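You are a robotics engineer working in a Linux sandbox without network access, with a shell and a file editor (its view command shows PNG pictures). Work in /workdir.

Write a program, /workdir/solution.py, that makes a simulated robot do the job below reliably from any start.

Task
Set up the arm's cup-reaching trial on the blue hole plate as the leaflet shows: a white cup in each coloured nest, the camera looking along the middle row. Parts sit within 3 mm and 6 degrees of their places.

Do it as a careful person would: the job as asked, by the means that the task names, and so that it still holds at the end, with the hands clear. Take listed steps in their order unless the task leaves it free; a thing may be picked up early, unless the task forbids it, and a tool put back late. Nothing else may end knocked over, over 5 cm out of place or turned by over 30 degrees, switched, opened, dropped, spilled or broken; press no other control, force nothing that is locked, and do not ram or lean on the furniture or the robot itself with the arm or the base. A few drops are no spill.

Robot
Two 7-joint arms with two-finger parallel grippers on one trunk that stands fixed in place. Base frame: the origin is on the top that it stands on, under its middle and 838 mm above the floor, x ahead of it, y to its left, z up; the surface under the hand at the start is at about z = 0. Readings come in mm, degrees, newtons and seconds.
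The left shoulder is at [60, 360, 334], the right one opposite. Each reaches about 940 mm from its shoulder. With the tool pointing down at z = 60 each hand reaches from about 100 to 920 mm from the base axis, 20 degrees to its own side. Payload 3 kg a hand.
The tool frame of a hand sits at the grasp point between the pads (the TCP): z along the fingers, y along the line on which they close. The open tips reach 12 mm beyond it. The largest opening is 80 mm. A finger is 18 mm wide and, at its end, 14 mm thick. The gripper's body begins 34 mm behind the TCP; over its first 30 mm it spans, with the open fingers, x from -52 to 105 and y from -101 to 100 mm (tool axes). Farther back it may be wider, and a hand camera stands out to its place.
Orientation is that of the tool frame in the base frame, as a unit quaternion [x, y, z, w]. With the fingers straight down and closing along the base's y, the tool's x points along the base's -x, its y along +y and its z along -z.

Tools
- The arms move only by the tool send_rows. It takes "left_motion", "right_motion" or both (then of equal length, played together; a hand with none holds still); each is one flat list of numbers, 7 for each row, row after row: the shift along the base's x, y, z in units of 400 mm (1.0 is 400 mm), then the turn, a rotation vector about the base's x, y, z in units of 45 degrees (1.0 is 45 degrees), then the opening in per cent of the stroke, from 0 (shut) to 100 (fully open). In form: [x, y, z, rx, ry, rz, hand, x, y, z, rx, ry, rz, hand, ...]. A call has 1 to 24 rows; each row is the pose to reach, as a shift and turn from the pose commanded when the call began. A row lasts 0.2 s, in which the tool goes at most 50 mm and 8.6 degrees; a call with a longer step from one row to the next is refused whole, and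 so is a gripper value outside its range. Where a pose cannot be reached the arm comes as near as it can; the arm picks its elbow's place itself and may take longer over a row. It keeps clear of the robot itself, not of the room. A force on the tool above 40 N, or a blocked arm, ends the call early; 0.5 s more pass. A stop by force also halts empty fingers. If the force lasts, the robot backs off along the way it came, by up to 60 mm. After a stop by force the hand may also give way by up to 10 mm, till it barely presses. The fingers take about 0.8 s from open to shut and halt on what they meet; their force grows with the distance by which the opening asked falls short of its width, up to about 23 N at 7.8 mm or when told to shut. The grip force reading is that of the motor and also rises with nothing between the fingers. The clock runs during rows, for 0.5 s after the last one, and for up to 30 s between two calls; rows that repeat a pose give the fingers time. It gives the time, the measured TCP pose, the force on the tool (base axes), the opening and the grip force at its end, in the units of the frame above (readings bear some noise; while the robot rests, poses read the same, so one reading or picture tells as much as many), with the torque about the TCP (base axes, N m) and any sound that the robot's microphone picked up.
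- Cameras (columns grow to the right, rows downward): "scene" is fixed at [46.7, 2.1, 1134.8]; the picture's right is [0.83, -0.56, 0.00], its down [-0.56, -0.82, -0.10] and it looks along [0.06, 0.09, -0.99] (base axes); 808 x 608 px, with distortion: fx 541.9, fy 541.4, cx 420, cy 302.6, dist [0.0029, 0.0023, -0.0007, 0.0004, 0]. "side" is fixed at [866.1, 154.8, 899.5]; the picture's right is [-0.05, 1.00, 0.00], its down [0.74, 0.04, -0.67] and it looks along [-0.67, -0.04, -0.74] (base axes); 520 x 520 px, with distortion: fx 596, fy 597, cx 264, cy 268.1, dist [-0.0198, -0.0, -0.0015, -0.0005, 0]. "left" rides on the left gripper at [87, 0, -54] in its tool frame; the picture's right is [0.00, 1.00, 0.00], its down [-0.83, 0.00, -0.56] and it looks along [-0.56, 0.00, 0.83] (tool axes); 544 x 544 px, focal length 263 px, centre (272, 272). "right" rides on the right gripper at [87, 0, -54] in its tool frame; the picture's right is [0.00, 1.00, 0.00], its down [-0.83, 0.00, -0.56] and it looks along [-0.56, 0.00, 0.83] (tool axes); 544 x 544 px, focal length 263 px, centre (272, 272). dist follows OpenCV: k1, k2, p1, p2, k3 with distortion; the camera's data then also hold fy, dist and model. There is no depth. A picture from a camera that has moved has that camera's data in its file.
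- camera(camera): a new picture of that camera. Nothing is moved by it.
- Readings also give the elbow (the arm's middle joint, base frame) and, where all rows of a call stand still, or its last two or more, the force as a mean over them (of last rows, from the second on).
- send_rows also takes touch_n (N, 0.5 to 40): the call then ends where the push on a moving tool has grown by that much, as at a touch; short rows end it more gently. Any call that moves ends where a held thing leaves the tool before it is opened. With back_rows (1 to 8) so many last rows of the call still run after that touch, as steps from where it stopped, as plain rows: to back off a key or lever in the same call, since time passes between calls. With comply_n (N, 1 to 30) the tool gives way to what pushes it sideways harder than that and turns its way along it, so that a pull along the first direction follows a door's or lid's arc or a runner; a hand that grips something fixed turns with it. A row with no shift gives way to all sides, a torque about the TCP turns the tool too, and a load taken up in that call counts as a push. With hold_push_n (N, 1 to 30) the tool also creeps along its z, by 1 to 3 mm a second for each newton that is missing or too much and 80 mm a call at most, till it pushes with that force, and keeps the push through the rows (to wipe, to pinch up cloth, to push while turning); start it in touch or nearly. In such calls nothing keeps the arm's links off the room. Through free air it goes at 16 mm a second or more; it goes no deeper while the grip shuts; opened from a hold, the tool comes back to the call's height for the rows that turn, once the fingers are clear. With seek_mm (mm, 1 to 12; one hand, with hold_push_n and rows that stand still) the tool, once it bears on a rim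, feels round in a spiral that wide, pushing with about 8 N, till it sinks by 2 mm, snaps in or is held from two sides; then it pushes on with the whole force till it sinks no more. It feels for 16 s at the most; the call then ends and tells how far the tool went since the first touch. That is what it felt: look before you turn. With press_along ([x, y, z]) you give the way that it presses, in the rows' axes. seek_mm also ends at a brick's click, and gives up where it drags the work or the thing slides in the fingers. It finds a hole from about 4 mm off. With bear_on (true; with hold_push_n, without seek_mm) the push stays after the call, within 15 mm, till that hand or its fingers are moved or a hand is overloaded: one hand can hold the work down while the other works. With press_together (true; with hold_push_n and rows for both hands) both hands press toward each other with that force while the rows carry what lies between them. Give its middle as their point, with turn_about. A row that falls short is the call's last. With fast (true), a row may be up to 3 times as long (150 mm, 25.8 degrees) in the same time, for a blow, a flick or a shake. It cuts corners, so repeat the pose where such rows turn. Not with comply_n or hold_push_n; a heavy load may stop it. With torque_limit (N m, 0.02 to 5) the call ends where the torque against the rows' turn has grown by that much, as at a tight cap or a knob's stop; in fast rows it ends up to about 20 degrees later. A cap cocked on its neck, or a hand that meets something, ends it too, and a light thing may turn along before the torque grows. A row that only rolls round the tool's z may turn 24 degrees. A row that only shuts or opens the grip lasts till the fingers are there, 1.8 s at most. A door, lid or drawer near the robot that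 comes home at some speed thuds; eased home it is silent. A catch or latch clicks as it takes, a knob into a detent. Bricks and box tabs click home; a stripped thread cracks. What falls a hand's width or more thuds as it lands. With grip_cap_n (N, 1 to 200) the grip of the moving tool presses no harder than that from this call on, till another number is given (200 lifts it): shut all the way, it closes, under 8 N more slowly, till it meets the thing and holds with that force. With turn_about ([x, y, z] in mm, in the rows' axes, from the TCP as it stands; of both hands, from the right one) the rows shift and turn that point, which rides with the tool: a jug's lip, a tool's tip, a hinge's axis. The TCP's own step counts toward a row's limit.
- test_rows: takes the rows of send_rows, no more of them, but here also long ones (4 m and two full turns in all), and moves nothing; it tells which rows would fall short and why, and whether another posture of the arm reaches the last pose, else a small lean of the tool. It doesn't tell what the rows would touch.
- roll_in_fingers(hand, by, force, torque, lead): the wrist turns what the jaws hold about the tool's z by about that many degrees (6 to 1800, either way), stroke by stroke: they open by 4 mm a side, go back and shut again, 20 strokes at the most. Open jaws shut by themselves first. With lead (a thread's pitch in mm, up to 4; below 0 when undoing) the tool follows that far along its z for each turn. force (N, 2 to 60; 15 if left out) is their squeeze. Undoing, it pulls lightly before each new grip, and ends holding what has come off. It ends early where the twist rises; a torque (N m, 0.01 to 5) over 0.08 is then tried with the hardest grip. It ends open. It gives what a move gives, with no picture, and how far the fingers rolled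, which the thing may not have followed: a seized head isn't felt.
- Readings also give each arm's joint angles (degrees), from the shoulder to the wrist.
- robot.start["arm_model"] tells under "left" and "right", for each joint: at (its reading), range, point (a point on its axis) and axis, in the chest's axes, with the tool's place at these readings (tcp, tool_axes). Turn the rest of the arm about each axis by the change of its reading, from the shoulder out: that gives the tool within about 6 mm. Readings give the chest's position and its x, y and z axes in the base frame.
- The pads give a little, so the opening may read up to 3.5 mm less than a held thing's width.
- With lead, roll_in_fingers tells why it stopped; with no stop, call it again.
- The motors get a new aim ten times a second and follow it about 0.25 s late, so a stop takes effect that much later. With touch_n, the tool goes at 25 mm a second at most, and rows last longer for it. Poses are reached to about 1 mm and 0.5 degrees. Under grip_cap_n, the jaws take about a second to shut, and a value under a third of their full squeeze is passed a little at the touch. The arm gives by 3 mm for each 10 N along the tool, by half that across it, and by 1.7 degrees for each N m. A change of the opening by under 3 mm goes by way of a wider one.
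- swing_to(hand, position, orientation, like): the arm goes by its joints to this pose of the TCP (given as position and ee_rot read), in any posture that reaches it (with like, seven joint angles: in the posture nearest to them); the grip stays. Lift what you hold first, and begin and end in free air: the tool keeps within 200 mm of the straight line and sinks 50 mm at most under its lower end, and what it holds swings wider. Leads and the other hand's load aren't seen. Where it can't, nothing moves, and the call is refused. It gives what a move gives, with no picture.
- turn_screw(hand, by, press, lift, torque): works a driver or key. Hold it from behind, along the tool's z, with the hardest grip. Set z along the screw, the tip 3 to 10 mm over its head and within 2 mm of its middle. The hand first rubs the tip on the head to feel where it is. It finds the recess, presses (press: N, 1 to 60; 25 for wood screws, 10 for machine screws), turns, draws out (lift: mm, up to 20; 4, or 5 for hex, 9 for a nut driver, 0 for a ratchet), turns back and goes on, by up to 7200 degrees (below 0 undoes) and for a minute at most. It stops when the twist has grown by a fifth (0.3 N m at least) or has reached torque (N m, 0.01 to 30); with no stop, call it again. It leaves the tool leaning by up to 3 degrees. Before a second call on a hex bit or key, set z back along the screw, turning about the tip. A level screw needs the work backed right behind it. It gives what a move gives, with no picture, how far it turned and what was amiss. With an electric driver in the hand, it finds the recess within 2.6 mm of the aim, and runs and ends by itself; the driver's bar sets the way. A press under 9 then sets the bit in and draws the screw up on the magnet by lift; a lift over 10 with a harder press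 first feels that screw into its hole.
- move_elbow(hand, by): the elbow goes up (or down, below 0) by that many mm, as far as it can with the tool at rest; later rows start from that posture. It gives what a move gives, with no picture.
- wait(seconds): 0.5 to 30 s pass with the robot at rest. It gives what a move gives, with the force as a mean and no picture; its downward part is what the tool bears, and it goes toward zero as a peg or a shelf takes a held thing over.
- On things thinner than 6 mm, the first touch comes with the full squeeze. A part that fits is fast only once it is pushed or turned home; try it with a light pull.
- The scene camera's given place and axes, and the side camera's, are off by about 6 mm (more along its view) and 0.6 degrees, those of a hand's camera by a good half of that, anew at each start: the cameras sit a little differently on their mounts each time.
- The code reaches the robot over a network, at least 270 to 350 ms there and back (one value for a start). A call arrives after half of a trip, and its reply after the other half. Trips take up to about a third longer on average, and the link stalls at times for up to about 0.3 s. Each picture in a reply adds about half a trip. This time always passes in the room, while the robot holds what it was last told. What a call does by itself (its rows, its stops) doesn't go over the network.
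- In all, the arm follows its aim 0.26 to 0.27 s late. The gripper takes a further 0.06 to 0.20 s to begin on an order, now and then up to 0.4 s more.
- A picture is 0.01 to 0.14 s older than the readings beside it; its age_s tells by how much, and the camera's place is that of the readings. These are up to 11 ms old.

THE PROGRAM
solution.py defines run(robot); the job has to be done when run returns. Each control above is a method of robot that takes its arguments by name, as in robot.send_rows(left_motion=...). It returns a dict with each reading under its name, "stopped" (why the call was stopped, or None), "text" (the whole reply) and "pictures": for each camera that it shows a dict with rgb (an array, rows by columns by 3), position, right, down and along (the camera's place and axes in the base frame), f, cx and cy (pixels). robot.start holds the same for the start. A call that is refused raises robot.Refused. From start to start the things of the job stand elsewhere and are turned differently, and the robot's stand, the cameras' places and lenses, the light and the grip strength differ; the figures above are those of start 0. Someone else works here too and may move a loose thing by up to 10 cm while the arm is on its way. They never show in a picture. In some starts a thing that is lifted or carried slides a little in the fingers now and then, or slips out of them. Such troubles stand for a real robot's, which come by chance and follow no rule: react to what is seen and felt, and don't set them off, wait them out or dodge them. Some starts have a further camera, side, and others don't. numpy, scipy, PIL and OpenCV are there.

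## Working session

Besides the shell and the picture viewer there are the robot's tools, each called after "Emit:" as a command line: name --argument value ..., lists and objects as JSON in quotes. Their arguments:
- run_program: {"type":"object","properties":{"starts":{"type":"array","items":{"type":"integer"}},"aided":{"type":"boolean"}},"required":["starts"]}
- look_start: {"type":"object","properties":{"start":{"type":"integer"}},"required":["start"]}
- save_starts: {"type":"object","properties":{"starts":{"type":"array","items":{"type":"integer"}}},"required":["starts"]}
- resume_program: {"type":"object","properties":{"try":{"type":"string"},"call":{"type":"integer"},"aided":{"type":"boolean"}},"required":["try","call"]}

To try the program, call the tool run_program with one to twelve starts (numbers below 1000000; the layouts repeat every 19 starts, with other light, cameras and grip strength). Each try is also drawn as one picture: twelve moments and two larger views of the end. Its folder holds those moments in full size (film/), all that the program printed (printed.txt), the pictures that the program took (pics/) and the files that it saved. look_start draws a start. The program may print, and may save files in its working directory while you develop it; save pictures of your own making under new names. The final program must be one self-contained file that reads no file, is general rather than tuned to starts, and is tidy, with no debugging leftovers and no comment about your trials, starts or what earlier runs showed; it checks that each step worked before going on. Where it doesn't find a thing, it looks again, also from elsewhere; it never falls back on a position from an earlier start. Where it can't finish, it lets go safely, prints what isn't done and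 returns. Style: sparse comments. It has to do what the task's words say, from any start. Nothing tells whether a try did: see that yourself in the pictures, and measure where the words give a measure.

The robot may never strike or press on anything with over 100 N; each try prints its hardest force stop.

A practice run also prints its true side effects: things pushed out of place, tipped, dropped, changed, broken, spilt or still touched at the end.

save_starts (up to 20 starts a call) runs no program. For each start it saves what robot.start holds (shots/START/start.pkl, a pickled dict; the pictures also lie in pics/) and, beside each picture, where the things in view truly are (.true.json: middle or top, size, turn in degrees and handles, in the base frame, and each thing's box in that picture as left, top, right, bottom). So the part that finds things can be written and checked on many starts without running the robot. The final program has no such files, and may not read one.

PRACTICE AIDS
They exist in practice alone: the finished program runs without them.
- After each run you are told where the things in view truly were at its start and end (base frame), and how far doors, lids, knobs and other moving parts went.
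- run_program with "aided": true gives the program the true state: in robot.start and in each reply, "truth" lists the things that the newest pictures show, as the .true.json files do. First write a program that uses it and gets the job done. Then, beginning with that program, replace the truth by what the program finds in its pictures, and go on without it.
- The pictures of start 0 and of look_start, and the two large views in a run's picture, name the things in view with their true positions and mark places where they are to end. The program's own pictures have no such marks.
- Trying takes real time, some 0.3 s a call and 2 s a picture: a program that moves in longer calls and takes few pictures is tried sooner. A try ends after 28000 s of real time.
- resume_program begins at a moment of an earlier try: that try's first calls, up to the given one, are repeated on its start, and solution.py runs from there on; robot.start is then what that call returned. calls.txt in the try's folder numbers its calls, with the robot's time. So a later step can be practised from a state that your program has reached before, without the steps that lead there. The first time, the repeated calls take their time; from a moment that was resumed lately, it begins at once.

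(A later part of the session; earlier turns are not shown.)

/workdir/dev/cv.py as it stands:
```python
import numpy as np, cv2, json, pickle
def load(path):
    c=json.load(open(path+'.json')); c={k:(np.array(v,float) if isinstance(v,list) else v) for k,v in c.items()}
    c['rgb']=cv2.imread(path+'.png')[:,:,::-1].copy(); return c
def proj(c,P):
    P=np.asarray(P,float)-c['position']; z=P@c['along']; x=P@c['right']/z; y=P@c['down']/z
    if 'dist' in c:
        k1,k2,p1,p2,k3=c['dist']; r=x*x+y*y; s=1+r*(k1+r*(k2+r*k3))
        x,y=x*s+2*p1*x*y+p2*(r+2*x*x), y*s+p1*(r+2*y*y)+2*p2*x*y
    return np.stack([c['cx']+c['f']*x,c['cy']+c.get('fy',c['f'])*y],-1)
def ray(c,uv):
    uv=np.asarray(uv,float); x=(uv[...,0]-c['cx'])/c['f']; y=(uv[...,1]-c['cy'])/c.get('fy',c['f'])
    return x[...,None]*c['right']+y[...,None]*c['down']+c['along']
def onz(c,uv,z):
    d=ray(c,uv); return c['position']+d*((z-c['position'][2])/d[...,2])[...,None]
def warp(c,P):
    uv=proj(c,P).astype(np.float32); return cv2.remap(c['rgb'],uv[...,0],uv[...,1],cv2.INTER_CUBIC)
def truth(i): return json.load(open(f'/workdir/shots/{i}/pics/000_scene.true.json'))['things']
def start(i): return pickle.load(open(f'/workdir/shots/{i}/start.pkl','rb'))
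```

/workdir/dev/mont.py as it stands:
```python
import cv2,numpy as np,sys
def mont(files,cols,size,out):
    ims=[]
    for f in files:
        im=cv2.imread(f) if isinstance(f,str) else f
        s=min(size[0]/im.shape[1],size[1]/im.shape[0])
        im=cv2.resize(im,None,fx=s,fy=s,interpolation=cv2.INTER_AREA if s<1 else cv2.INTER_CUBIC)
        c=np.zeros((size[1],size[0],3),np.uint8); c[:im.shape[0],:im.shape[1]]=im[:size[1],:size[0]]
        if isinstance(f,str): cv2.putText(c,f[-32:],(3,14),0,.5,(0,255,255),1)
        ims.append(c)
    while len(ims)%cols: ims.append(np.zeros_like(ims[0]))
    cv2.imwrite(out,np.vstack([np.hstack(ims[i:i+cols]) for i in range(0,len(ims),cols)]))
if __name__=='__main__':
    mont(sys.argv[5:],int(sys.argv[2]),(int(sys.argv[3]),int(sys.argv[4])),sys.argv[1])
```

```bash
cd /workdir; cat src/70_job.py; cat dev/sim.py dev/cornerhook.py dev/devlog.py
```

```text
# ---------------------------------------------------------------- the job

SURVEY = {'right': [(355, -135, 180), (370, -270, 100), (265, -135, 60), (220, 45, 0)],
          'left': [(355, 90, 180), (400, 270, -150), (355, 440, -120), (265, 270, -90), (260, 150, -10)]}
MOST_MOVES = 45


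class Stuck(Exception):
    """The job cannot be finished."""


def first(options):
    return next(filter(None, options), None)


class Job:
    def __init__(self, robot):
        self.robot, self.world = robot, World()
        self.arms = {hand: Arm(robot, hand) for hand in SIDE}
        self.arm, self.rng = self.arms['right'], np.random.default_rng(0)
        self.grip = self.plan = self.source = self.targets = None
        self.failures, self.moved, self.cleared, self.camera_views = [], [], [], []
        self.unsure = True

    # ---- getting about

    def obstacles(self, arm):
        other = self.arms[OTHER[arm.hand]]
        return self.world.solids() + arm_solids(other.hand, other.q, ARMS_APART)

    def rise(self, arm, height):
        """Lifts the tool straight up toward this height, as far as the arm goes freely."""
        path = raised(arm.tool, np.arange(15., height - arm.tool[2, 3] + 15, 15))
        if len(path):
            free = arm_room(arm.hand, follow(arm.hand, arm.q[None], path)[0], walls(self.world.plate) if self.world.plate is not None else []) > -12
            if free[0]:
                arm.slide(path[free.cumprod().sum() - 1], 25)

    def park(self, arm):
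        if np.abs(arm.q - PARKED).max() > .1:
            arm.travel(PARKED, self.obstacles(arm))

    def use(self, hand):
        self.park(self.arms[OTHER[hand]])
        self.arm = self.arms[hand]
        return self.arm

    # ---- looking

    def picture(self, arm):
        other, world = self.arms[OTHER[arm.hand]], self.world
        reply = self.robot.camera(camera=arm.hand)
        view = View(reply['pictures'][arm.hand], arm.hand, arm.width, world.mounts[arm.hand],
                    arm_solids(arm.hand, arm.q)[:12] + arm_solids(other.hand, other.q))
        if world.plate is not None:
            world.calibrate([view])
        self.camera_views = self.camera_views[-11:] + [view]
        DEV_LOG(self, arm, view, reply)  #DEV
        return view

    def sweep(self, round_number):
        """Takes pictures from all over the table; each later round takes them from other places."""
        views = []
        for hand in sorted(SIDE, key=lambda hand: hand != self.arm.hand):
            arm = self.use(hand)
            for x, y, yaw in SURVEY[hand]:
                solids = self.obstacles(arm)
                for doubt in (round_number > 0, 1, 1, 1):
                    shift = doubt * self.rng.uniform(-1, 1, 3) * (60, 60, 50)
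                    low = 50 * doubt * (self.world.leaflet is not None)
                    T = pose((x + shift[0], y + shift[1], 302 - low), pointing_down(rad(yaw + shift[2]), rad(-17)))
                    q = arm.best_posture(T, solids) if ball_room(solids, T, hand_balls(80)) > 15 else None
                    if q is not None:
                        break
                try:
                    if q is not None:
                        arm.travel(q, solids)
                        if arm.opening < 70:
                            arm.set_fingers(80)
                        views.append(self.picture(arm))
                except Trouble as trouble:
                    print(trouble)
        return views

    def survey(self):
        """Finds the plate, the leaflet's stand and every part."""
        world, world.views = self.world, []
        for round_number in range(4):
            world.views = world.views[-9:] + self.sweep(round_number)
            world.find_furniture()
            if world.plate is not None and world.leaflet is not None:
                world.search(DOUBTFUL - .02 * round_number)
                if not world.missing():
                    self.unsure = False
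                    return
        raise Stuck('I cannot find ' + ('the plate' if world.plate is None else ', '.join(world.missing()) or 'the leaflet'))

    def check(self, name):
        """Takes a close picture, to see that the parts in it are still there, and tells exactly where this one is."""
        view, world = self.picture(self.arm), self.world
        tracks = {other: world.track(other, view, other == name) for other in {name, *world.tops()}}
        for other, (T, score) in tracks.items():  #DEV
            if score is not None: print('   track', other, round(score, 2), gap(world.parts[other], T)[0].round(1), '<--' * (other == name))  #DEV
        gone = [other for other, (_, score) in tracks.items() if score is not None and score < GONE / (1 if other == name else 1.8)]
        if gone:
            self.camera_views = [view]
            for other in gone:
                world.lose(other)
            raise Trouble(f'not where expected: {", ".join(gone)}')
        return tracks[name][0]

    def check_lens(self):
        """Looks at the trial camera from in front of its lens, and notes where it points."""
        world, T = self.world, self.world.parts['camera']
        front = np.arctan2(T[1, 1], T[0, 1])
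        yaws, pitches, backs = np.array(list(itertools.product(rad(np.arange(-60, 61, 15)), rad([0, 15, 30]), (60, 90)))).T
        tools = pose(spot(T, (0, 0, 55)), pointing_down(front + yaws, pitches)) @ pose(np.outer(-backs, UP))
        for hand in (self.arm.hand, OTHER[self.arm.hand]):
            costs = hand_costs(tools, self.arms[hand].opening, world.solids()) + yaws ** 2 - 2 * pitches
            _, k, _ = best_station(hand, tools, costs, world.solids(), self.arms[hand].q, backed)
            if k is not None:
                arm = self.use(hand)
                arm.travel(arm.best_posture(tools[k], self.obstacles(arm)), self.obstacles(arm))
                seen = fit_lens(self.check('camera'), self.camera_views[-1:], world.hiding('camera'))[0]
                world.parts['camera'] = pose(T[:3, 3], seen[:3, :3])
                print('   lens check', np.degrees(gap(self.world.plate, self.world.parts['camera'])[1]))  #DEV
                return

    # ---- taking and setting down

    def holding(self):
        return self.world.held is not None and abs(self.arm.width - self.plan.width + 1) < 5

    def keep_hold(self):
        if not self.holding():
            raise Trouble(f'the {self.world.held} slipped out')

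    def take(self, name, plan, targets):
        print('MOVE', name, plan.hand, round(plan.cost, 1), 'to', targets[0, :3, 3].round(), len(targets), 'hold', plan.hold[:3, 3].round(), np.degrees(np.arccos(np.clip(-plan.hold[2, 2], -1, 1))).round(), 'open', plan.opening)  #DEV
        world, arm, self.plan, self.targets = self.world, self.use(plan.hand), plan, targets
        self.failures.append((plan.hand, world.parts[name] @ plan.hold))
        arm.travel(plan.entry, self.obstacles(arm))
        arm.set_fingers(plan.opening)
        expected = world.parts[name]
        T = self.check(name)
        T = world.parts[name] = fit_lens(T, self.camera_views, world.hiding(name), 25)[0] if name == 'camera' else T
        tool = aligned(expected, T[:3, 2], np.zeros(3))
        tool = pose(T[:3, 3], tool[:3, :3]) @ plan.hold
        if ball_room(lens_solids(name, T), tool, hand_balls(plan.width)) < 1:
            raise Trouble('the lens is in the way of the fingers')
        self.unsure = True
        arm.slide(tool, touch_n=4)
        if np.linalg.norm(gap(arm.tool, tool)[0]) > 5:
            arm.slide(backed(tool, STANDOFF))
            raise Trouble(f'the hand met something on its way to the {name}')
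        arm.settle(tool, 1.8)
        arm.set_fingers(0, grip_cap_n=14 if SHAPES[name] is CUP else 200)
        world.held, self.source = name, (tool, world.parts.pop(name))
        self.grip = squared(np.linalg.inv(arm.tool) @ T, name == 'camera')
        if not self.holding():
            arm.set_fingers(plan.opening)
            arm.slide(backed(tool, STANDOFF))
            raise Trouble(f'the fingers did not close on the {name} as they should')
        balls = part_balls(name)
        arm.load = np.c_[carry(self.grip, balls[:, :3]), balls[:, 3] + 1]
        if not arm.slide(raised(tool, LIFT), 10) or not self.holding():
            raise Trouble(f'the {name} did not come up')
        self.failures.pop()
        self.moved.append(name)
        if name == world.trapped:
            world.trapped, self.cleared = None, []

    def push(self, name, hand, entry, start, stroke):
        print('PUSH', name, hand, start[:3, 3].round(), stroke.round(), np.degrees(np.pi - tilt(start)).round())  #DEV
        world, arm = self.world, self.use(hand)
        self.cleared.append(name)
        arm.set_fingers(0)
        arm.travel(entry, self.obstacles(arm))
        T = self.check(name)
        start = pose(spot(T - world.parts[name], SHAPES[name].middle)) @ start
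        self.unsure = True
        if arm.slide(start, touch_n=3):
            arm.slide(pose(stroke) @ start, touch_n=6)
            world.parts[name] = pose(gap(start, arm.tool)[0] * (.9, .9, 0)) @ T
        arm.slide(raised(pose(-4 * unit(stroke)) @ arm.tool, LIFT), 12)

    def hover(self, targets):
        """Carries the held part over the best of the targets, and returns that one."""
        arm, world = self.arm, self.world
        tools = targets @ np.linalg.inv(self.grip)
        costs = hand_costs(tools, self.plan.opening - 2, world.solids(), steepest=rad(90), margin=.6)
        if world.held == 'camera':
            costs += np.arccos(np.clip(targets[:, :3, 1] @ world.plate[:3, 1], -1, 1))
        costs += [sum(2 * np.exp(-3 * np.sum(gap(tool, other)[1] ** 2)) for _, other in self.failures) for tool in tools]
        _, k, q = best_station(arm.hand, tools, costs, world.solids(), arm.q, raised)
        if k is None:
            return None
        self.failures.append((arm.hand, tools[k]))
        arm.travel(q, self.obstacles(arm))
        self.failures.pop()
        self.keep_hold()
        grip = self.grip  #DEV
        self.grip = fit_in_hand(world.held, arm.tool, self.grip, self.picture(arm), world.hiding())
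        print('   in hand', *[round(f[1], 2) for f in DEV_FITS], gap(grip, self.grip)[0].round(1), np.degrees(gap(grip, self.grip)[1]).round(1))  #DEV
        return targets[k] if tilt(targets[k]) < .1 else self.laid_down(tools[k], targets[k])

    def laid_down(self, tool, target):
        """Where the held part comes to lie if the hand keeps its planned turn, however the part has moved in it."""
        T, points = tool @ self.grip, part_balls(self.world.held)[:, :3]
        return raised(T, max(carry(target, points)[:, 2].min() - carry(T, points)[:, 2].min(), 1 - self.hand_room(T)))

    def hand_room(self, target):
        return ball_room(self.world.solids(), target @ np.linalg.inv(self.grip), hand_balls(self.plan.opening - 2))

    def lower(self, target, socket):
        """Sets the held part down at the target, and tells how far short of it the part stays."""
        arm = self.arm
        tool = target @ np.linalg.inv(self.grip)
        over = raised(tool, (socket or 9 * (target[2, 3] > 30)) + 4)
        if arm.slide(over, touch_n=4):
            arm.settle(over, .8)
        self.keep_hold()
        arm.stay(11, hold_push_n=8 if socket else 4, press_along=[0, 0, -1])
        if socket and arm.tool[2, 3] - tool[2, 3] > 3:
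            arm.stay(4, hold_push_n=12, seek_mm=4, press_along=[0, 0, -1])
        arm.aim = arm.tool
        self.keep_hold()
        print('   lowered', gap(tool, arm.tool)[0].round(1))  #DEV
        return arm.tool[2, 3] - tool[2, 3]

    def release(self):
        arm, world = self.arm, self.world
        name, T = world.held, arm.tool @ self.grip
        arm.set_fingers(self.plan.opening, grip_cap_n=200)
        world.held, arm.load, world.parts[name] = None, NO_LOAD, T
        self.camera_views = [] if name == 'camera' else self.camera_views
        if not arm.slide(backed(arm.tool, STANDOFF), 14):
            raise Trouble(f'the hand met something as it left the {name}')

    def put(self, targets):
        """Puts the held part at one of the targets. False if it is still in the hand."""
        world, name = self.world, self.world.held
        for _ in range(3):
            target = self.hover(targets)
            if target is None:
                return False
            if self.hand_room(target) < .3:
                continue
            socket = SHAPES[name].peg * (tilt(target) < .1)
            miss = self.lower(target, socket)
            if miss < (9.5 if socket else 6):
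                self.release()
                world.parts[name] = target
                found = self.check(name)
                world.parts[name] = target if socket and alike(SHAPES[name], target, found, 3.5, rad(5)) else found
                self.unsure = abs(miss) > 3.5
                return True
            self.failures.append((self.arm.hand, self.arm.tool))
            self.arm.slide(raised(self.arm.tool, 40), 10)
        return False

    def put_anywhere(self):
        world, name = self.world, self.world.held
        tool, T = self.source
        back = self.laid_down(tool, T)
        for targets in [standing_places(name, world), *lying_places(name, world, back, True), T[None], back[None]]:
            if len(targets) and self.put(targets):
                return
        raise Stuck(f'I find no place for the {name}')

    # ---- deciding

    def plan_for(self, name, targets, T=None, without=()):
        T = self.world.parts[name] if T is None else T
        if not len(targets):
            return NO_PLAN
        return plan_move(name, T, targets, self.world.solids(name, *without), {hand: arm.q for hand, arm in self.arms.items()}, self.failures)

    def way_aside(self, name):
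        world, T = self.world, self.world.parts[name]
        choices = [standing_places(name, world)] + lying_places(name, world, T, True)[:8]
        for targets in choices + lying_places(name, world, T, True, 180)[:4 * (tilt(T) > rad(150))]:
            plan = self.plan_for(name, targets)
            if plan.hand:
                return functools.partial(self.take, name, plan, targets)

    def way_home(self, name, step):
        """The next move that brings the part nearer to its place: straight there, or to where it is better to grasp."""
        world, seat = self.world, self.world.seat(step)

        def straight(T):
            best = self.plan_for(name, seat[None], T) if name == 'camera' else NO_PLAN, seat[None]
            on_seat = np.linalg.norm(gap(seat, T)[0]) < 5
            if not best[0].hand or best[0].cost > 5 and not on_seat:
                plan = self.plan_for(name, seat @ SPINS, T)
                if plan.cost + 1.5 < best[0].cost:
                    best = plan, seat @ SPINS
            return best

        T = world.parts[name]
        best = straight(T)
        bar = best[0].cost - 2
        for targets in lying_places(name, world, T, False) if tilt(T) > rad(45) else []:
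            if bar < 7.5:
                break
            onward = straight(targets[0])[0].cost
            plan = self.plan_for(name, targets) if onward < bar else NO_PLAN
            if plan.hand:
                best, bar = (plan, targets), onward - .5
        return best[0].hand and functools.partial(self.take, name, *best)

    def neighbours(self, name, among, points, reach):
        middles = {other: spot(self.world.parts[other], SHAPES[other].middle) for other in among if other != name}
        apart = {other: min(np.hypot(*(middle - point)[:2]) for point in points) for other, middle in middles.items()}
        return sorted((other for other in apart if apart[other] < reach), key=apart.get)

    def in_the_way(self, name, step):
        """A part that rests on this one, blocks the step's place, or would be shut in by the step."""
        world, seat = self.world, self.world.seat(step)
        if name not in world.tops():
            return max(world.stack(name), key=lambda other: world.parts[other][2, 3])
        for other in self.neighbours(name, world.unplaced(), [seat[:3, 3]], 110):
            T, solids = world.parts[other], world.solids(name, other)
            if ball_room(part_solids(other, T), raised(seat, np.arange(0, 100, 8)), part_balls(name)).min() < 2.5:
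                return other
            if not can_lift(other, T, solids + part_solids(name, seat)) and can_lift(other, T, solids):
                return other

    def part_for(self, step):
        world = self.world
        names = [name for name in world.parts if name.startswith(STEPS[step][0]) and name not in world.placed()]
        return min(names, key=lambda name: (name not in world.tops(), np.linalg.norm(gap(world.parts[name], world.seat(step))[0])))

    def way_by_push(self, name):
        world, now = self.world, {hand: arm.q for hand, arm in self.arms.items()}
        push = self.cleared.count(name) < 4 and plan_push(name, world.parts[name], world.solids(name), now)
        return push and functools.partial(self.push, name, *push)

    def dig_out(self, name):
        """For a part that no hand gets at: moves a loose neighbour, pushes the part, or else takes a tower down."""
        world, T, world.trapped = self.world, self.world.parts[name], name
        tops = self.neighbours(name, world.tops(), [spot(T, SHAPES[name].middle)], 170)
        loose = [top for top in tops if top in world.unplaced()]
        in_vain = {top: not can_lift(name, T, world.solids(name, *world.stack(top))) for top in tops}
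        tops = sorted((top for top in tops if top not in self.cleared), key=lambda top: (in_vain[top], top not in loose))
        easy = [top for top in tops if top in loose and not in_vain[top]]
        for other in easy + [name] + [top for top in tops if top not in easy]:
            move = other != name and self.way_aside(other)
            if move:
                self.cleared.append(other)
            move = move or other in loose + [name] and self.way_by_push(other)
            if move:
                return move

    def make_room(self, name, step):
        """Moves the loose part that is most in the way, or this one itself, into the open; they take turns."""
        world, seat = self.world, self.world.seat(step)
        if self.way_aside(name):
            near = self.neighbours(name, world.unplaced(), [world.parts[name][:3, 3], seat[:3, 3]], 170)
            near.sort(key=lambda other: self.plan_for(name, seat @ SPINS, without=[other]).cost)
            return first(self.way_aside(other) for other in sorted(near[:1] + [name] + near[1:], key=self.moved.count))

    def next_move(self, steps):
        step, name = steps[0], self.part_for(steps[0])
        other = self.world.trapped
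        if other == name or other not in self.world.unplaced():
            other = self.in_the_way(name, step)
            for twin in steps[1:]:
                if other == STEPS[twin][0] and name.endswith('nest') and other.endswith('nest'):
                    step, name = twin, other
                    other = self.in_the_way(name, step)
        move = (other and (self.way_aside(other) or self.dig_out(other))
                or self.way_home(name, step) or self.make_room(name, step) or self.dig_out(name))
        if not move:
            raise Stuck(f'I find no way to grasp the {name}')
        return move

    def deliver(self):
        name = self.world.held
        if not self.put(self.targets):
            self.put_anywhere()
        if name == 'camera' and tilt(self.world.parts[name]) < .1:
            self.check_lens()

    def steps_left(self):
        return [step for step in range(len(STEPS)) if self.world.plate is None or not self.world.occupant(step)]

    def recover(self):
        """After trouble: keeps what is still held, and draws the hand up out of the parts."""
        arm, world = self.arm, self.world
        if world.held and not self.holding():
            world.held, arm.load, self.unsure = None, NO_LOAD, True
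            arm.set_fingers(self.plan.opening, grip_cap_n=200)
        self.unsure |= bool(world.missing())
        self.rise(arm, 200 + 60 * bool(world.held))

    def build(self):
        for arm in self.arms.values():
            self.rise(arm, 330)
            if arm.tool[0, 3] > 520:
                arm.slide(pose((500, arm.tool[1, 3], 350), arm.tool[:3, :3]))
        inspected = False
        for _ in range(MOST_MOVES):
            try:
                if not self.world.held:
                    if self.unsure or not (self.steps_left() or inspected):
                        self.survey()
                        inspected = True
                    if not self.steps_left():
                        return
                    inspected = False
                    self.next_move(self.steps_left())()
                if self.world.held:
                    self.deliver()
            except Trouble as trouble:
                print(trouble)
                self.recover()
        raise Stuck('too many moves went wrong')

    def let_go(self):
        """Sets down whatever is still held, and takes both hands out of the way."""
        for action in (self.put_anywhere, self.set_down_here):
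            with contextlib.suppress(Trouble, Stuck):
                if self.holding():
                    action()
        for arm in sorted(self.arms.values(), key=lambda arm: arm is not self.arm):
            with contextlib.suppress(Trouble):
                self.rise(arm, 220)
                self.park(arm)

    def set_down_here(self):
        self.arm.slide(raised(self.arm.tool, -self.arm.tool[2, 3]), touch_n=3)
        self.release()


def squared(grip, keep_heading):
    """A part's pose in the tool's frame, once the pads have centred it between them."""
    pivot = np.array([0, 0, -grip[:3, 3] @ grip[:3, 2]])
    grip = aligned(grip, grip[:3, 2] * (1, 0, 1), pivot)
    grip[1, 3] = 0
    return grip if keep_heading else grip @ spin(2, -np.arctan2(grip[1, 0], grip[1, 1]))


def run(robot):
    job = Job(robot)
    try:
        job.build()
    except (Stuck, Trouble) as reason:
        print(f'Giving up: {reason}.')
        print('Not done:', ', '.join(STEPS[step][0] for step in job.steps_left()) or 'the last check')
    else:
        print('The trial is set up.')
    finally:
        job.let_go()
        DEV_SAVE(job)  #DEV
"""planner-level simulation: perfect perception, kinematic robot.  sim.py layouts... | sim.py drop seed n"""
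from data import *
from mock import Mock
import builtins
G=globals(); import data
VERB=[0]
def quiet(*a):
    s=' '.join(map(str,a))
    if VERB[0]>1 or (VERB[0] and not s.startswith('  ')): builtins.print(s)
    elif not s.startswith(('  ','MOVE','PUSH','The trial')): NOTES.append(s)
data.print=quiet; NOTES=[]
data.DEV_SAVE=lambda j:None
data.fit_in_hand=lambda name,tool,grip,view,solids:grip
data.fit_lens=lambda T,*a:(T,1.)
class Sim(Job):
    def picture(s,arm): return None
    def survey(s):
        s.sweep(0); s.unsure=False
        if s.world.plate is None: s.world.plate,s.world.leaflet,s.world.parts=s.truth
    def check(s,name): return s.world.parts[name]
    def push(s,name,hand,entry,start,stroke):
        Job.push(s,name,hand,entry,start,stroke); s.moves.append(f'PUSH-{name[0]+name.split()[-1][0]}:{hand[0]}{stroke[:2].round()}z{start[2,3]:.0f}l{180-np.degrees(tilt(start)):.0f}')
    def holding(s): return s.world.held is not None
    def lower(s,target,socket):
        s.arm.slide(target@np.linalg.inv(s.grip)); s.moves.append(f"{s.world.held[0]+s.world.held.split()[-1][0]}:{s.arm.hand[0]}{s.plan.cost:.1f}"+('' if any(np.linalg.norm(gap(target,x)[0])<1 for x in s.world.seats(s.world.held)) else f'*{np.degrees(tilt(target)):.0f}')); return 0.
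def simulate(i,change=None,quick=False):
    r=Mock(data.__dict__,i); j=Sim(r); j.moves=[]; j.truth=list(pickle.load(open(f'/workdir/dev/w{i}.pkl','rb'))); j.truth[0][2,3]=0; NOTES.clear()
    if change: change(j)
    t0=time.time()
    if quick:
        j.sweep=lambda n:[]
        for h,a in j.arms.items(): r.q[h]=PARKED.copy()
        r.start=r.reply(); j.arms={h:Arm(r,h) for h in SIDE}; j.arm=j.arms['right']; j.rise=lambda *a:None
    try: j.build(); res='ok'
    except (Stuck,Trouble) as e: res='STUCK '+str(e)
    j.let_go()
    print(i,res,f'{r.t:.0f}s cpu {time.time()-t0:.0f}',' '.join(j.moves),NOTES,flush=True); return j
def fallen(name,lean,rng):
    """everything else done (or, for parts with later steps, those left where they were); this part lies somewhere"""
    def change(j):
        W=World(); W.plate,W.leaflet,W.parts=j.truth; sh=SHAPES[name]; cups=iter(['cup 1','cup 2','cup 3'])
        order=[next(cups) if k=='cup' else k for k,_ in STEPS]; me=order.index(name)
        for k,n in enumerate(order[:me]): W.parts[n]=W.seat(k)
        h=dict(sh.rests)[lean]
        for _ in range(999):
            p=W.plate@pose((rng.uniform(-220,180),rng.uniform(-330,380),0))
            T=pose(p[:3,3]+h*UP,turn(2,rng.uniform(0,7))@turn(1,rad(lean))@turn(2,rng.uniform(0,7)))@pose(-sh.middle)
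            B=part_balls(name)[:,:3]; T=raised(T,-carry(T,B)[:,2].min())
            if np.all(np.abs(spot(np.linalg.inv(W.plate),p[:3,3])[:2])<(60,115)): T=raised(T,18.)
            if distance(W.hiding(name),carry(T,B)).min()>-.5: break
        W.parts[name]=T; print(name,lean,spot(T,sh.middle).round(),end=' ')
        j.steps_left=lambda:[k for k in Job.steps_left(j) if k<=me]
    return change
def from_run(name,k=-1):
    def change(j):
        l=Run(name).L[k]; j.truth=[l['plate'],l['leaflet'],dict(l['parts'])]
    return change
if __name__=='__main__':
    a=sys.argv[1:]
    if a[0]=='-v': VERB[0]=1; a=a[1:]
    if a[0]=='drop':
        for seed in range(int(a[3]),int(a[4])):
            rng=np.random.default_rng(seed); simulate(seed%19,fallen(a[1],int(a[2]),rng),True)
    elif a[0]=='run': simulate(int(a[1].split('start')[1])%19,from_run(a[1],int(a[2])),True)
    else:
        for i in map(int,a): simulate(i)

# practice only: first lay some parts down against an edge
_RNG, _done, _next = np.random.default_rng(), [], Job.next_move
def corner_targets(world, name):
    shape = SHAPES[name]
    lean, h = [r for r in shape.rests if 45 < r[0] < 135][-1]
    r = shape.radius + _RNG.uniform(1, 5); u = _RNG.uniform(-1, 1); s = _RNG.choice([-1, 1]); kind = _RNG.integers(5)
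    x, y, a = [(s * (80 + r), 90 * u, 90), (s * (80 + r), 90 * u, 90), (70 * u, s * (209 - r), 0), (70 * u, s * (241 + r), 0), (0, 0, 0)][kind]
    p = spot(world.plate, (x, y, 0))
    if kind == 4:
        b = s * _RNG.uniform(25, 70); p = around(_RNG.uniform(110, 135), 0, rad(b)); a = b + 90
    T = pose(p + (h + 14) * UP, turn(2, rad(a + 180 * _RNG.integers(2))) @ turn(1, rad(lean))) @ pose(-shape.middle)
    return T @ SPINS[::3] if ball_room(world.solids(name), T, part_balls(name)) > 2 else []
def next_move(self, steps):
    name = self.part_for(steps[0])
    if name not in _done and len(_done) < 11 and name in self.world.tops():
        _done.append(name)
        for _ in range(6 if _RNG.random() < (.6 if 'post' in name or name == 'mast' else .3) else 0):
            targets = corner_targets(self.world, name); plan = self.plan_for(name, targets)
            if plan.hand:
                def move():
                    self.take(name, plan, targets); target = self.hover(targets)
                    if target is not None:
                        print('CORNER', name, spot(target, SHAPES[name].middle).round()); self.unsure = True
                        self.arm.slide(target @ np.linalg.inv(self.grip), touch_n=4); self.release(); self.world.parts[name] = raised(target, -14.)
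                return move
    return _next(self, steps)
Job.next_move = next_move
MOST_MOVES = 80

import builtins, pickle, time
np.set_printoptions(suppress=True, precision=2, linewidth=200)
_LOG, _FILE, _SWINGS = [], open('log.txt', 'w'), []
def print(*a):
    builtins.print(*a, file=_FILE, flush=True)
    if str(a[0]).startswith(('Giving', 'Not done', 'The trial', 'cpu')): builtins.print(*a)
def DEV_LOG(job, arm, view, reply):
    w = job.world
    _LOG.append(dict(hand=arm.hand, q=arm.q, tool=arm.tool, width=arm.width, other_q=job.arms[OTHER[arm.hand]].q, mount=w.mounts[arm.hand], plate=w.plate,
                     leaflet=w.leaflet, parts=dict(w.parts), held=w.held, grip=job.grip, t=arm.t, truth=reply.get('truth')))
    print('   picture', len(_LOG) - 1, None if w.plate is None else w.plate[:3, 3].round(2), w.mounts[arm.hand][:3, 3].round(1))
def DEV_SAVE(job):
    pickle.dump(_LOG, open('log.pkl', 'wb')); print('cpu', round(time.process_time()))
```

```bash
cd /workdir/dev; ls ../runs | tail -12; grep -n "picture 5[2-6] " ../runs/022_start116/log.txt; awk '/picture 51 /,/picture 57 /' ../runs/022_start116/log.txt | cut -c1-220; cat data.py | head -80
```

```text
018_start109
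018_start110
018_start111
018_start112
018_start113
020_start18
021_start17
022_start116
022_start120
022_start121
022_start123
x016_start12
262:   picture 52 [309.81  10.25   0.  ] [ 2.8 -6.7  3. ]
270:   picture 53 [309.82  10.24   0.  ] [ 2.8 -6.6  3. ]
277:   picture 54 [309.82  10.24   0.  ] [ 2.8 -6.6  2.9]
289:   picture 55 [309.82  10.23   0.  ] [ 2.8 -6.6  2.9]
291:   picture 56 [309.82  10.23   0.  ] [ 2.8 -6.6  2.9]
   picture 51 [309.81  10.25   0.  ] [ 2.8 -6.7  3. ]
   track short post 0.61 [ 0.5 -0.3  0. ] <--
   track medium post 0.66 [ 0.  -0.2  0. ] 
MOVE mast left 1.2 to [310. 120.   4.] 24 hold [  0.   0. 109.] 0.0 open 40
  457s left swing  at [ 414.9 -214.6  182.9] off [-0.1 -0.1  0.4] 0.3 w 39.9 F [0.5, 0.7, -0.1] 
  458s left rows  at [ 414.8 -214.5  182.8] off [-0.2 -0.   0.3] 0.2 w 39.9 F [-0.5, -0.1, -0.2] 
   picture 52 [309.81  10.25   0.  ] [ 2.8 -6.7  3. ]
   track tall post 0.3 [-0.1 -1.3  0. ] 
   track mast 0.73 [-0.1 -0.5  0. ] <--
  463s left rows touch at [ 414.8 -214.8  111.3] off [-0.1  0.2 -1.2] 0.2 w 39.9 F [0.0, 0.4, 0.5] 
  464s left rows grip_ at [ 415.  -214.6  111.6] off [ 0.1  0.4 -0.9] 0.4 w 25.3 F [1.4, -0.3, 1.1] 
  467s left rows  at [ 413.6 -214.1  172.4] off [-1.3  0.9 -0.1] 0.3 w 25.3 F [-0.3, -0.1, -0.9] 
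  469s left swing  at [386.  -49.5 224.5] off [ 0.2  0.6 -0.1] 0.3 w 25.3 F [0.8, -0.3, -1.2] 
  471s left swing  at [309.8 121.2 172.1] off [0.2 0.8 0.5] 0.3 w 25.4 F [0.6, 0.2, -2.2] 
   picture 53 [309.82  10.24   0.  ] [ 2.8 -6.6  3. ]
   in hand 0.47 0.49 [-0.3  0.   0.4] [-0.   0.2 -0. ]
  475s left rows touch at [309.9 120.5 129.7] off [-0.1  0.5 -0.3] 0.1 w 25.4 F [0.3, 0.3, -1.9] 
  478s left rows hold_ press at [309.8 120.7 111.4] off [ -0.2   0.7 -18.6] 0.3 w 25.4 F [0.0, -0.1, 5.3] 
   lowered [-0.2  0.7 -0.6]
  480s left rows grip_ at [309.7 120.5 111.2] off [-0.1 -0.2 -0.2] 0.1 w 40.1 F [-2.1, -0.9, -0.5] 
  482s left rows  at [308.  120.2 178.5] off [-1.7  0.  -2.7] 0.0 w 40.7 F [-0.3, -0.5, -1.6] 
   picture 54 [309.82  10.24   0.  ] [ 2.8 -6.6  2.9]
   track red nest 0.63 [-0.6 -0.   0. ] 
   track cup 1 0.59 [ 0.3 -0.4  0. ] 
   track mast 0.2 [-2.8  7.5  0. ] <--
   track cup 3 0.56 [ 0.3 -0.6  0. ] 
   track short post 0.56 [0.3 0.3 0. ] 
   track medium post 0.42 [0.  0.4 0. ] 
   track camera 0.52 [-0.2 -0.3  0. ] 
not where expected: mast
  484s left rows  at [307.9 120.3 205.2] off [-0.1  0.1 -3.3] 0.0 w 40.7 F [-0.8, 0.6, -2.3] 
  487s left swing  at [354.8  90.  301.7] off [-0.2  0.  -0.3] 0.2 w 40.7 F [0.4, -0.2, -1.7] 
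  488s left rows  at [354.8  90.  301.6] off [-0.2  0.  -0.4] 0.2 w 80.3 F [0.0, -0.1, -0.9] 
   picture 55 [309.82  10.23   0.  ] [ 2.8 -6.6  2.9]
  491s left swing  at [400.3 270.5 301.7] off [ 0.3  0.5 -0.3] 0.2 w 80.3 F [-0.2, -0.5, -1.7] 
   picture 56 [309.82  10.23   0.  ] [ 2.8 -6.6  2.9]
  494s left swing  at [355.  440.3 301.3] off [ 0.   0.3 -0.7] 0.5 w 80.3 F [0.3, -0.9, -1.8] 
   picture 57 [309.82  10.23   0.  ] [ 2.8 -6.6  2.9]
import sys,glob,pickle,json,time,os; sys.path.insert(0,'/workdir/dev')
import numpy as np, cv2
from cv import load, truth
from mont import mont
np.set_printoptions(suppress=True,precision=2,linewidth=190)
for f in sorted(glob.glob('/workdir/src/*.py')): exec(compile(open(f).read(),f,'exec'))
def survey_dir(i): return f'/workdir/data/{i}'
def fake_arm(h,q):
    a=Arm.__new__(Arm); a.hand=h; a.q=q; return a
def survey(i):
    d=survey_dir(i); L=pickle.load(open(d+'/log.pkl','rb'))
    fs=sorted(f[:-4] for f in glob.glob(d+'/pics/*.png') if ('left' in f or 'right' in f) and '/000_' not in f)
    V=[]
    for f,l in zip(fs,L):
        p=load(f); o='left' if l[0]=='right' else 'right'
        v=View(p,l[0],l[3],np.eye(4),arm_solids(l[0],l[1])[:12]+arm_solids(o,l[4])); v.rgb=p['rgb']; V.append(v)
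    return V
def world(i):
    W=World()
    W.views=survey(i)
    W.find_furniture(); return W
def calibrated(i):
    W=world(i); return W.views,W.plate,W.mounts
class Run:
    def __init__(self,name):
        self.d=glob.glob(f'/workdir/runs/{name}')[0]; self.L=pickle.load(open(self.d+'/log.pkl','rb'))
        self.fs=sorted(f[:-4] for f in glob.glob(self.d+'/pics/*.png') if ('left' in f[-10:] or 'right' in f[-10:]) and '/000_' not in f)
    def view(self,k,mount=None):
        l=self.L[k]; p=load(self.fs[k]); h=l['hand']
        v=View(p,h,l['width'],l['mount'] if mount is None else mount,arm_solids(h,l['q'])[:12]+arm_solids(OTHER[h],l['other_q'])); v.rgb=p['rgb']; return v
    def world(self,k,views=()):
        l=self.L[k]; W=World(); W.plate,W.leaflet,W.parts,W.held=l['plate'],l['leaflet'],dict(l['parts']),l['held']
        for m in self.L[:k:-1]+self.L[:k+1]:
            if m['plate'] is not None: W.mounts[m['hand']]=m['mount']
        W.views=[self.view(j,W.mounts[self.L[j]['hand']]) for j in views]
        return W
def draw(v,shape,T,size=260,gamma=.8,marks=True):
    uv=v.project(spot(T,shape.middle)[None])[0]; d=np.linalg.norm(v.place[:3,3]-spot(T,shape.middle)); r=max(shape.length/2+12,42)*263/d*1.25; s=size/2/r
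    A=np.array([[s,0,size/2-s*uv[0]],[0,s,size/2-s*uv[1]]]); im=cv2.warpAffine(v.rgb[:,:,::-1].copy(),A,(size,size),flags=cv2.INTER_CUBIC); im=np.uint8(255*(im/255.)**gamma)
    p,w,q,_=shape.outline(spot(np.linalg.inv(T),v.place[:3,3]))
    for x in (v.project(carry(T,p))@A[:,:2].T+A[:,2]) if marks else []: cv2.circle(im,tuple(np.int32(x*8)),8,(255,0,255),-1,cv2.LINE_AA,3)
    return im
NAMES={'tall post':'tall post','medium post':'medium post','short post':'short post','camera mast':'mast','green cup nest':'green nest','yellow cup nest':'yellow nest','red cup nest':'red nest','white trial camera':'camera','white trial cup':'cup 1'}
def true_of(l,name,near):
    c=[t for t in (l['truth'] or []) if SHAPES.get(NAMES.get(t['name'])) is SHAPES[name]]
    return min(c,key=lambda t:np.linalg.norm(np.array(t['centre'])-near)) if c else None
def mid(name,T): return spot(T,SHAPES[name].middle+((0,-3.3,0) if name=='camera' else 0))
```

```bash
cd /workdir; cat src/40_vision.py src/45_fit.py
```

```text
# ---------------------------------------------------------------- pictures

def ramp(value, low, high):
    return np.clip((value - low) / (high - low), 0, 1).astype(np.float32)


def blur(image, sigma):
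    return cv2.GaussianBlur(image, (0, 0), sigma)


def paint_maps(rgb):
    """How much each pixel looks like each paint, after balancing the picture on its grey areas."""
    rgb = blur(rgb.astype(np.float32), .7) + 6
    upper = rgb[:340:4, ::4].reshape(-1, 3)
    grey = np.median(upper[upper.max(1) < 1.4 * upper.min(1)], 0)
    r, g, b = np.log(rgb / grey).transpose(2, 0, 1)
    light, tint = np.maximum(np.maximum(r, g), b), np.maximum(np.maximum(r, g), b) - np.minimum(np.minimum(r, g), b)
    plain = ramp(tint, .4, .22)
    return {'red': ramp(r - g, .3, .55) * ramp(g - b, .45, .25),
            'yellow': ramp(g - b, .25, .55) * ramp(r - g, -.05, .05),
            'green': ramp(g - r, .12, .35) * ramp(g - b, -.05, .08),
            'blue': ramp(b - r, .25, .45) * ramp(b - g, .03, .12),
            'black': ramp(light, -.45, -.8) * ramp(tint, .6, .4),
            'white': plain * ramp(light, -.95, -.55)}


def edge_fields(rgb):
    """Edge strength and doubled direction, evened out so that faint edges count too; sharp and blurred."""
    light = blur((rgb.astype(np.float32) / 255) ** 2.2, .7)
    scale = 32 * (blur(light, 3.) + .004) ** .7
    gx, gy = (cv2.Scharr(light, cv2.CV_32F, *order) / scale for order in ((1, 0), (0, 1)))
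    field = np.dstack([(gx * gx - gy * gy).mean(2), 2 * (gx * gy).mean(2)])
    strength = np.linalg.norm(field, axis=2) ** .5
    floor = .025 + 2 * np.median(strength[:340])
    level = blur(cv2.dilate(strength, np.ones((3, 3))), 1.)
    sharp = field / ((strength + 1e-6) * np.hypot(level, floor))[..., None]
    return [sharp, 1.6 * blur(sharp, 1.5), 2.6 * blur(sharp, 3.)]


def project(points, place, optics):
    (focal, cx, cy), place = optics, place.astype(points.dtype)
    x, y, z = place[:3, :3].T @ (points.reshape(-1, 3).T - place[:3, 3:])
    scale = focal / np.maximum(z, 1)
    return np.stack([cx + x * scale, cy + y * scale], -1).reshape(points.shape[:-1] + (2,))


class View:
    def __init__(self, picture, hand, width, mount, robot_solids):
        self.hand, self.robot_solids = hand, robot_solids
        self.given = pose(picture['position'], np.array([picture[k] for k in ('right', 'down', 'along')]).T)
        self.place = self.given @ mount
        self.optics = float(picture['f']), float(picture['cx']) - .5, float(picture['cy']) - .5
        rgb = np.asarray(picture['rgb'], np.uint8)
        mask = self.beside_hand(width, mount, rgb.shape[:2])
        self.blueness, self.open = rgb[..., 2].copy(), np.uint8(255 * mask)
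        self.paints = {paint: np.uint8(255 * image * mask) for paint, image in paint_maps(rgb).items()}
        self.edges = [np.int16(np.dstack([field, mask]) * mask[..., None] * 4096) for field in edge_fields(rgb)]

    def beside_hand(self, width, mount, shape):
        mask = np.ones(shape, np.float32)
        pieces = [(piece + (0, width / 2, 0)) * (1, side, 1) for piece in FINGER_OUTLINES for side in (1, -1)]
        for corners in pieces + [PALM_OUTLINE]:
            hull = cv2.convexHull(project(corners, HAND_CAMERA @ mount, self.optics).round().astype(np.int32))
            cv2.fillConvexPoly(mask, hull, 0)
        mask[[0, 1, -1]] = mask[:, [0, 1, -2, -1]] = 0
        return mask

    def weight(self, point):
        return min(1, (330 / np.linalg.norm(self.place[:3, 3] - point)) ** 2)

    def project(self, points):
        return project(points, self.place, self.optics)

    def sample(self, image, points):
        return self.pixels(image, self.project(points))

    @staticmethod
    def pixels(image, uv):
        count = uv.size // 2
        flat = np.zeros((count // 512 + 1, 512, 2), np.float32)
        flat.reshape(-1, 2)[:count] = np.clip(uv.reshape(-1, 2), -9, 9999)
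        values = cv2.remap(image, flat, None, cv2.INTER_LINEAR).reshape((-1,) + image.shape[2:])
        return values[:count].reshape(uv.shape[:-1] + image.shape[2:]) / np.float32(255 if image.dtype == np.uint8 else 4096)


def seen_share(views, paint, points):
    """The share of the views that show this paint at each point."""
    return (sum(view.sample(view.paints[paint], points) for view in views)
            / (sum(view.sample(view.open, points) for view in views) + .3))


def level_grid(xs, ys, z):
    return np.stack(np.meshgrid(xs, ys, [z], indexing='ij'), -1)[:, :, 0].astype(float)


# ---------------------------------------------------------------- the plate, and the cameras' mounts

def rough_plate(views):
    grid = level_grid(np.arange(0, 700, 3), np.arange(-500, 500, 3), DECK)
    count, labels, stats, _ = cv2.connectedComponentsWithStats(np.uint8(seen_share(views, 'blue', grid) > .5))
    if count < 2 or stats[1:, 4].max() * 9 < 20000:
        return None
    centre, size, angle = cv2.minAreaRect(np.float32(grid[labels == 1 + stats[1:, 4].argmax()][:, :2]))
    options = [pose((*centre, 0), turn(2, rad(angle + 90 * (size[0] > size[1]) + half))) for half in (0, 180)]
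    stripe = level_grid(np.arange(-90, -60, 2), np.arange(-130, 130, 10), DECK)
    return max(options, key=lambda T: seen_share(views, 'yellow', carry(T, stripe)).sum()) @ pose((-4, 0, 0))


def spot_holes(view, plate):
    """The plate's open holes, each as its place on the plate and its pixel."""
    found, steps = [], np.arange(-18, 18.1, .5)
    patch = level_grid(steps, steps, 0)
    for hole in HOLES.values():
        points = carry(plate, patch + hole)
        sight = view.place[:3, 3] - spot(plate, hole)
        if view.sample(view.open, points).min() < 1 or sight[2] < .55 * np.linalg.norm(sight):
            continue
        blueness, blue = view.sample(view.blueness, points), view.sample(view.paints['blue'], points) > .5
        if blue.mean() < .6:
            continue
        count, labels = cv2.connectedComponents(np.uint8(blueness < .7 * np.median(blueness[blue])))
        for label in range(1, count):
            blob = patch[labels == label]
            centre = blob.mean(0)
            reach = np.linalg.norm(patch - centre, axis=2)
            if (60 < len(blob) / 4 < 165 and reach[labels == label].max() < 1.22 * np.sqrt(len(blob) / 4 / np.pi)
                    and blue[(reach > 9) & (reach < 11)].mean() > .8):
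                found.append([*hole, *view.project(spot(plate, hole + centre))])
    return np.array(found)


def fit_mounts(sightings, plate):
    """Fits the plate's pose and both cameras' mounts to all the holes seen so far."""
    def unpack(x):
        mounts = {hand: pose(m[:3], Rot.from_rotvec(m[3:] / 600).as_matrix()) for hand, m in zip(SIDE, x[3:].reshape(2, 6))}
        return pose((*(plate[:2, 3] + x[:2]), 0), turn(2, x[2] / 200) @ plate[:3, :3]), mounts

    def misses(x):
        T, mounts = unpack(x)
        out = [(project(carry(T, holes[:, :3]), given @ mounts[hand], optics) - holes[:, 3:]).ravel()
               for hand, given, optics, holes in sightings]
        return np.concatenate(out + [.01 * x[:3], .08 * x[3:]])

    return unpack(least_squares(misses, np.zeros(15), loss='soft_l1', f_scale=.3).x)


# ---------------------------------------------------------------- fitting shapes to pictures

FREE, FLAT = np.eye(6), np.eye(6)[[0, 1, 5]]


def in_plain_view(view, points, solids):
    eye, centre = view.place[:3, 3], points.mean(0)
    reach, spread = np.linalg.norm(eye - centre), np.linalg.norm(points - centre, axis=1).max()
    steps = np.r_[3:40:4, 40:reach - 40:10]
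    line = centre + np.outer(steps, unit(eye - centre))
    near = [solid for solid in solids + view.robot_solids if distance([solid], line, spread + 9).min() < spread + 8]
    return distance(near, points[:, None] + unit(eye - points)[:, None] * steps[:, None], 1.).min(1) > -.5


def glimpses(shape, T, views, solids):
    """For each view, the shape's edge and surface points that nothing hides."""
    out = []
    for view in views:
        eye, middle = view.place[:3, 3], spot(T, shape.middle)
        if np.linalg.norm(eye - middle) > 600 + shape.radius or view.sample(view.open, carry(T, shape.balls[:, :3])).mean() < .15:
            continue
        points, ways, painted, bare = shape.outline(spot(np.linalg.inv(T), eye))
        if len(points) > 5:
            seen = np.split(in_plain_view(view, carry(T, np.vstack([points, painted, bare])), solids),
                            np.cumsum([len(points), len(painted)]))
            if seen[0].sum() > 5:
                out.append((view, view.weight(middle), points[seen[0]], ways[seen[0]], painted[seen[1]], bare[seen[2]]))
    return out


def edge_support(view, level, points, ways):
    uv = view.project(points)
    du, dv = np.moveaxis(view.project(points + ways) - uv, -1, 0)
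    field = view.pixels(view.edges[level], uv)
    support = (field[..., 0] * (dv * dv - du * du) - 2 * field[..., 1] * du * dv) / (du * du + dv * dv + 1e-9)
    return support.sum(-1), field[..., 2].sum(-1)


def paint_support(view, paint, points):
    if not points.size:
        return np.zeros((2, len(points)))
    return view.sample(view.paints[paint], points).sum(-1), view.sample(view.open, points).sum(-1)


def verdict(tally):
    """How well a pose agrees with the pictures: 0.4 and more where the thing is, 0.2 and less elsewhere."""
    edges, edge_count, painted, painted_count, stained, bare_count = tally
    colour = np.minimum(1.3 * (painted + .6) / (painted_count + 1), 1) - stained / (bare_count + 1)
    return edges / (edge_count + 12) * (.2 + .8 * np.clip(colour, 0, 1))


def match(shape, seen, poses, level=0):
    tally = np.zeros((6, len(poses)))
    for view, weight, points, ways, painted, bare in seen:
        tally += weight * np.array([*edge_support(view, level, carry(poses, points), ways @ np.swapaxes(poses[:, :3, :3], 1, 2)),
                                    *paint_support(view, shape.paint, carry(poses, painted)),
                                    *paint_support(view, shape.paint, carry(poses, bare))])
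    return verdict(tally)


def nudged(T, pivot, twists):
    """T shifted (mm) and turned about the pivot (degrees)."""
    return pose(pivot + twists[..., :3], Rot.from_rotvec(twists[..., 3:], degrees=True).as_matrix()) @ pose(-pivot) @ T


def refine(shape, T, views, solids, freedoms, levels=(2, 1, 0), trust=0.):
    """Climbs to the best match near T. Each row of `freedoms` is a twist the size of the doubt along it.

    Straying from T by that much costs `trust`, which pins down what the pictures leave open.
    """
    rng, spread, score, strayed = np.random.default_rng(0), np.eye(len(freedoms)), 0., 0.
    for level in levels:
        seen = glimpses(shape, T, views, solids)
        pivot, mean = spot(T, shape.middle), np.zeros(len(freedoms))
        for _ in range(3 if level else 5):
            tries = rng.multivariate_normal(mean, spread, 25 * len(freedoms))
            tries[0] = mean
            scores = match(shape, seen, nudged(T, pivot, tries @ freedoms), level) - trust * ((strayed + tries) ** 2).sum(1)
            best = tries[np.argsort(-scores)[:4 * len(freedoms)]]
            spread = .8 * (best - mean).T @ (best - mean) / len(best) + .1 * spread
            mean, score = best.mean(0), scores.max()
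        T, strayed = nudged(T, pivot, mean @ freedoms), strayed + mean
        spread += .02 * np.eye(len(freedoms))
    return T, score


def loose(T, shift, lean):
    return np.vstack([shift * FREE[:3], lean * np.c_[np.zeros((2, 3)), T[:3, :2].T]])


def find_leaflet(views, plate):
    places = level_grid(np.arange(60, 400, 8), np.arange(-350, 350, 8), 0).reshape(-1, 3)
    poses = (plate @ pose(places[:, None], turn(2, rad(np.arange(-45, 46, 3))))).reshape(-1, 4, 4)
    blue = np.concatenate([seen_share(views, 'blue', carry(some, LEAFLET.drawings)).mean(1) for some in np.array_split(poses, 8)])
    poses = poses[np.argsort(-blue)[:600]]
    scores = match(LEAFLET, [(view, 1, *LEAFLET.outline(None)) for view in views], poses, 2)
    return max((refine(LEAFLET, T, views, [], FLAT * [[6], [6], [2]], (2, 1)) for T in poses[np.argsort(-scores)[:3]]),
               key=lambda fit: fit[1])


@functools.cache
def sketches(shape):
    """A few edge and surface points of the shape as seen from every tenth degree off its axis."""
    outlines = [shape.outline(shape.middle + 350 * np.array([np.sin(a), 0, np.cos(a)])) for a in rad(np.arange(.1, 181, 10))]
    few = [[part[np.linspace(0, len(part) - 1, count).astype(int)] if len(part) else np.full((count, 3), 1e4)
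            for part, count in zip(outline, (36, 36, 6, 6))] for outline in outlines]
    points, ways, painted, bare = (np.array(part) for part in zip(*few))
    return np.concatenate([ways, points - shape.middle, painted - shape.middle, bare - shape.middle], 1, dtype=np.float32)


def rough_match(shape, poses, views):
    centres, axes, tally = np.float32(spot(poses, shape.middle)), poses[:, :3, 2], np.zeros((6, len(poses)))
    for view in views:
        sight = view.place[:3, 3] - centres
        reach = np.linalg.norm(sight, axis=1)
        within = np.flatnonzero((view.sample(view.open, centres[:, None])[:, 0] > 0) & (reach < 620))
        for k in np.array_split(within, 1 + len(within) // 3000) if len(within) else []:
            rise = (sight[k] * axes[k]).sum(1)
            toward = unit(sight[k] - rise[:, None] * axes[k])
            table = sketches(shape)[np.degrees(np.arccos(rise / (reach[k] + 1e-3)) / 10).round().astype(int)]
            table = table @ np.float32(np.stack([toward, np.cross(axes[k], toward), axes[k]], 1))
            points, painted, bare = np.split(table[:, 36:] + centres[k, None], (36, 42), 1)
            tally[:, k] += np.minimum(1, (330 / reach[k]) ** 2) * [
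                *edge_support(view, 2, points, table[:, :36]), *paint_support(view, shape.paint, painted),
                *paint_support(view, shape.paint, bare)]
    return verdict(tally)


def likely_poses(shape, views, plate, seats, solids):
    """Resting poses all over the table that look most like the shape, best first."""
    floor = carry(plate, level_grid(np.arange(-360, 400, 6), np.arange(-480, 500, 6), 0))
    floor = floor + DECK * UP * (distance(solids, floor + 10 * UP) < 0)[..., None]
    tinges = [cv2.dilate(view.paints[shape.paint], np.ones((9, 9))) for view in views]
    poses = [plate @ pose(ALL_HOLES - shape.peg * UP), np.array(seats)]
    for lean, height in shape.rests:
        anchors = floor + UP * (height + (shape.anchor - shape.middle[2]) * np.cos(rad(lean)))
        share = sum(view.sample(tinge, anchors) for view, tinge in zip(views, tinges)) / (
            sum(view.sample(view.open, anchors) for view in views) + .5)
        anchors = anchors[(share > .25) & (distance(solids, anchors) > 6)]
        if len(anchors) > 400 and lean % 180:
            anchors = anchors[np.argsort(-rough_match(BLOB, pose(anchors - BLOB.middle), views))[:400]] if shape.paint == 'white' else anchors
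        headings = rad(np.arange(0, 360, 15) if lean % 180 else [0])
        poses.append((pose(anchors[:, None], turn(2, headings) @ turn(1, rad(lean))) @ pose(-shape.anchor * UP)).reshape(-1, 4, 4))
    poses = np.concatenate(poses)
    poses = poses[distance(solids, carry(poses, np.outer([PEG + 5, shape.length - 5], UP))).min(1) > 3]
    scores = rough_match(shape, poses, views)
    while len(poses) and scores.max() > 0:
        best = poses[scores.argmax()]
        yield best
        other = (np.linalg.norm(spot(poses, shape.middle) - spot(best, shape.middle), axis=1) > 16) | (poses[:, :3, 2] @ best[:3, 2] < .87)
        poses, scores = poses[other], scores[other]
```

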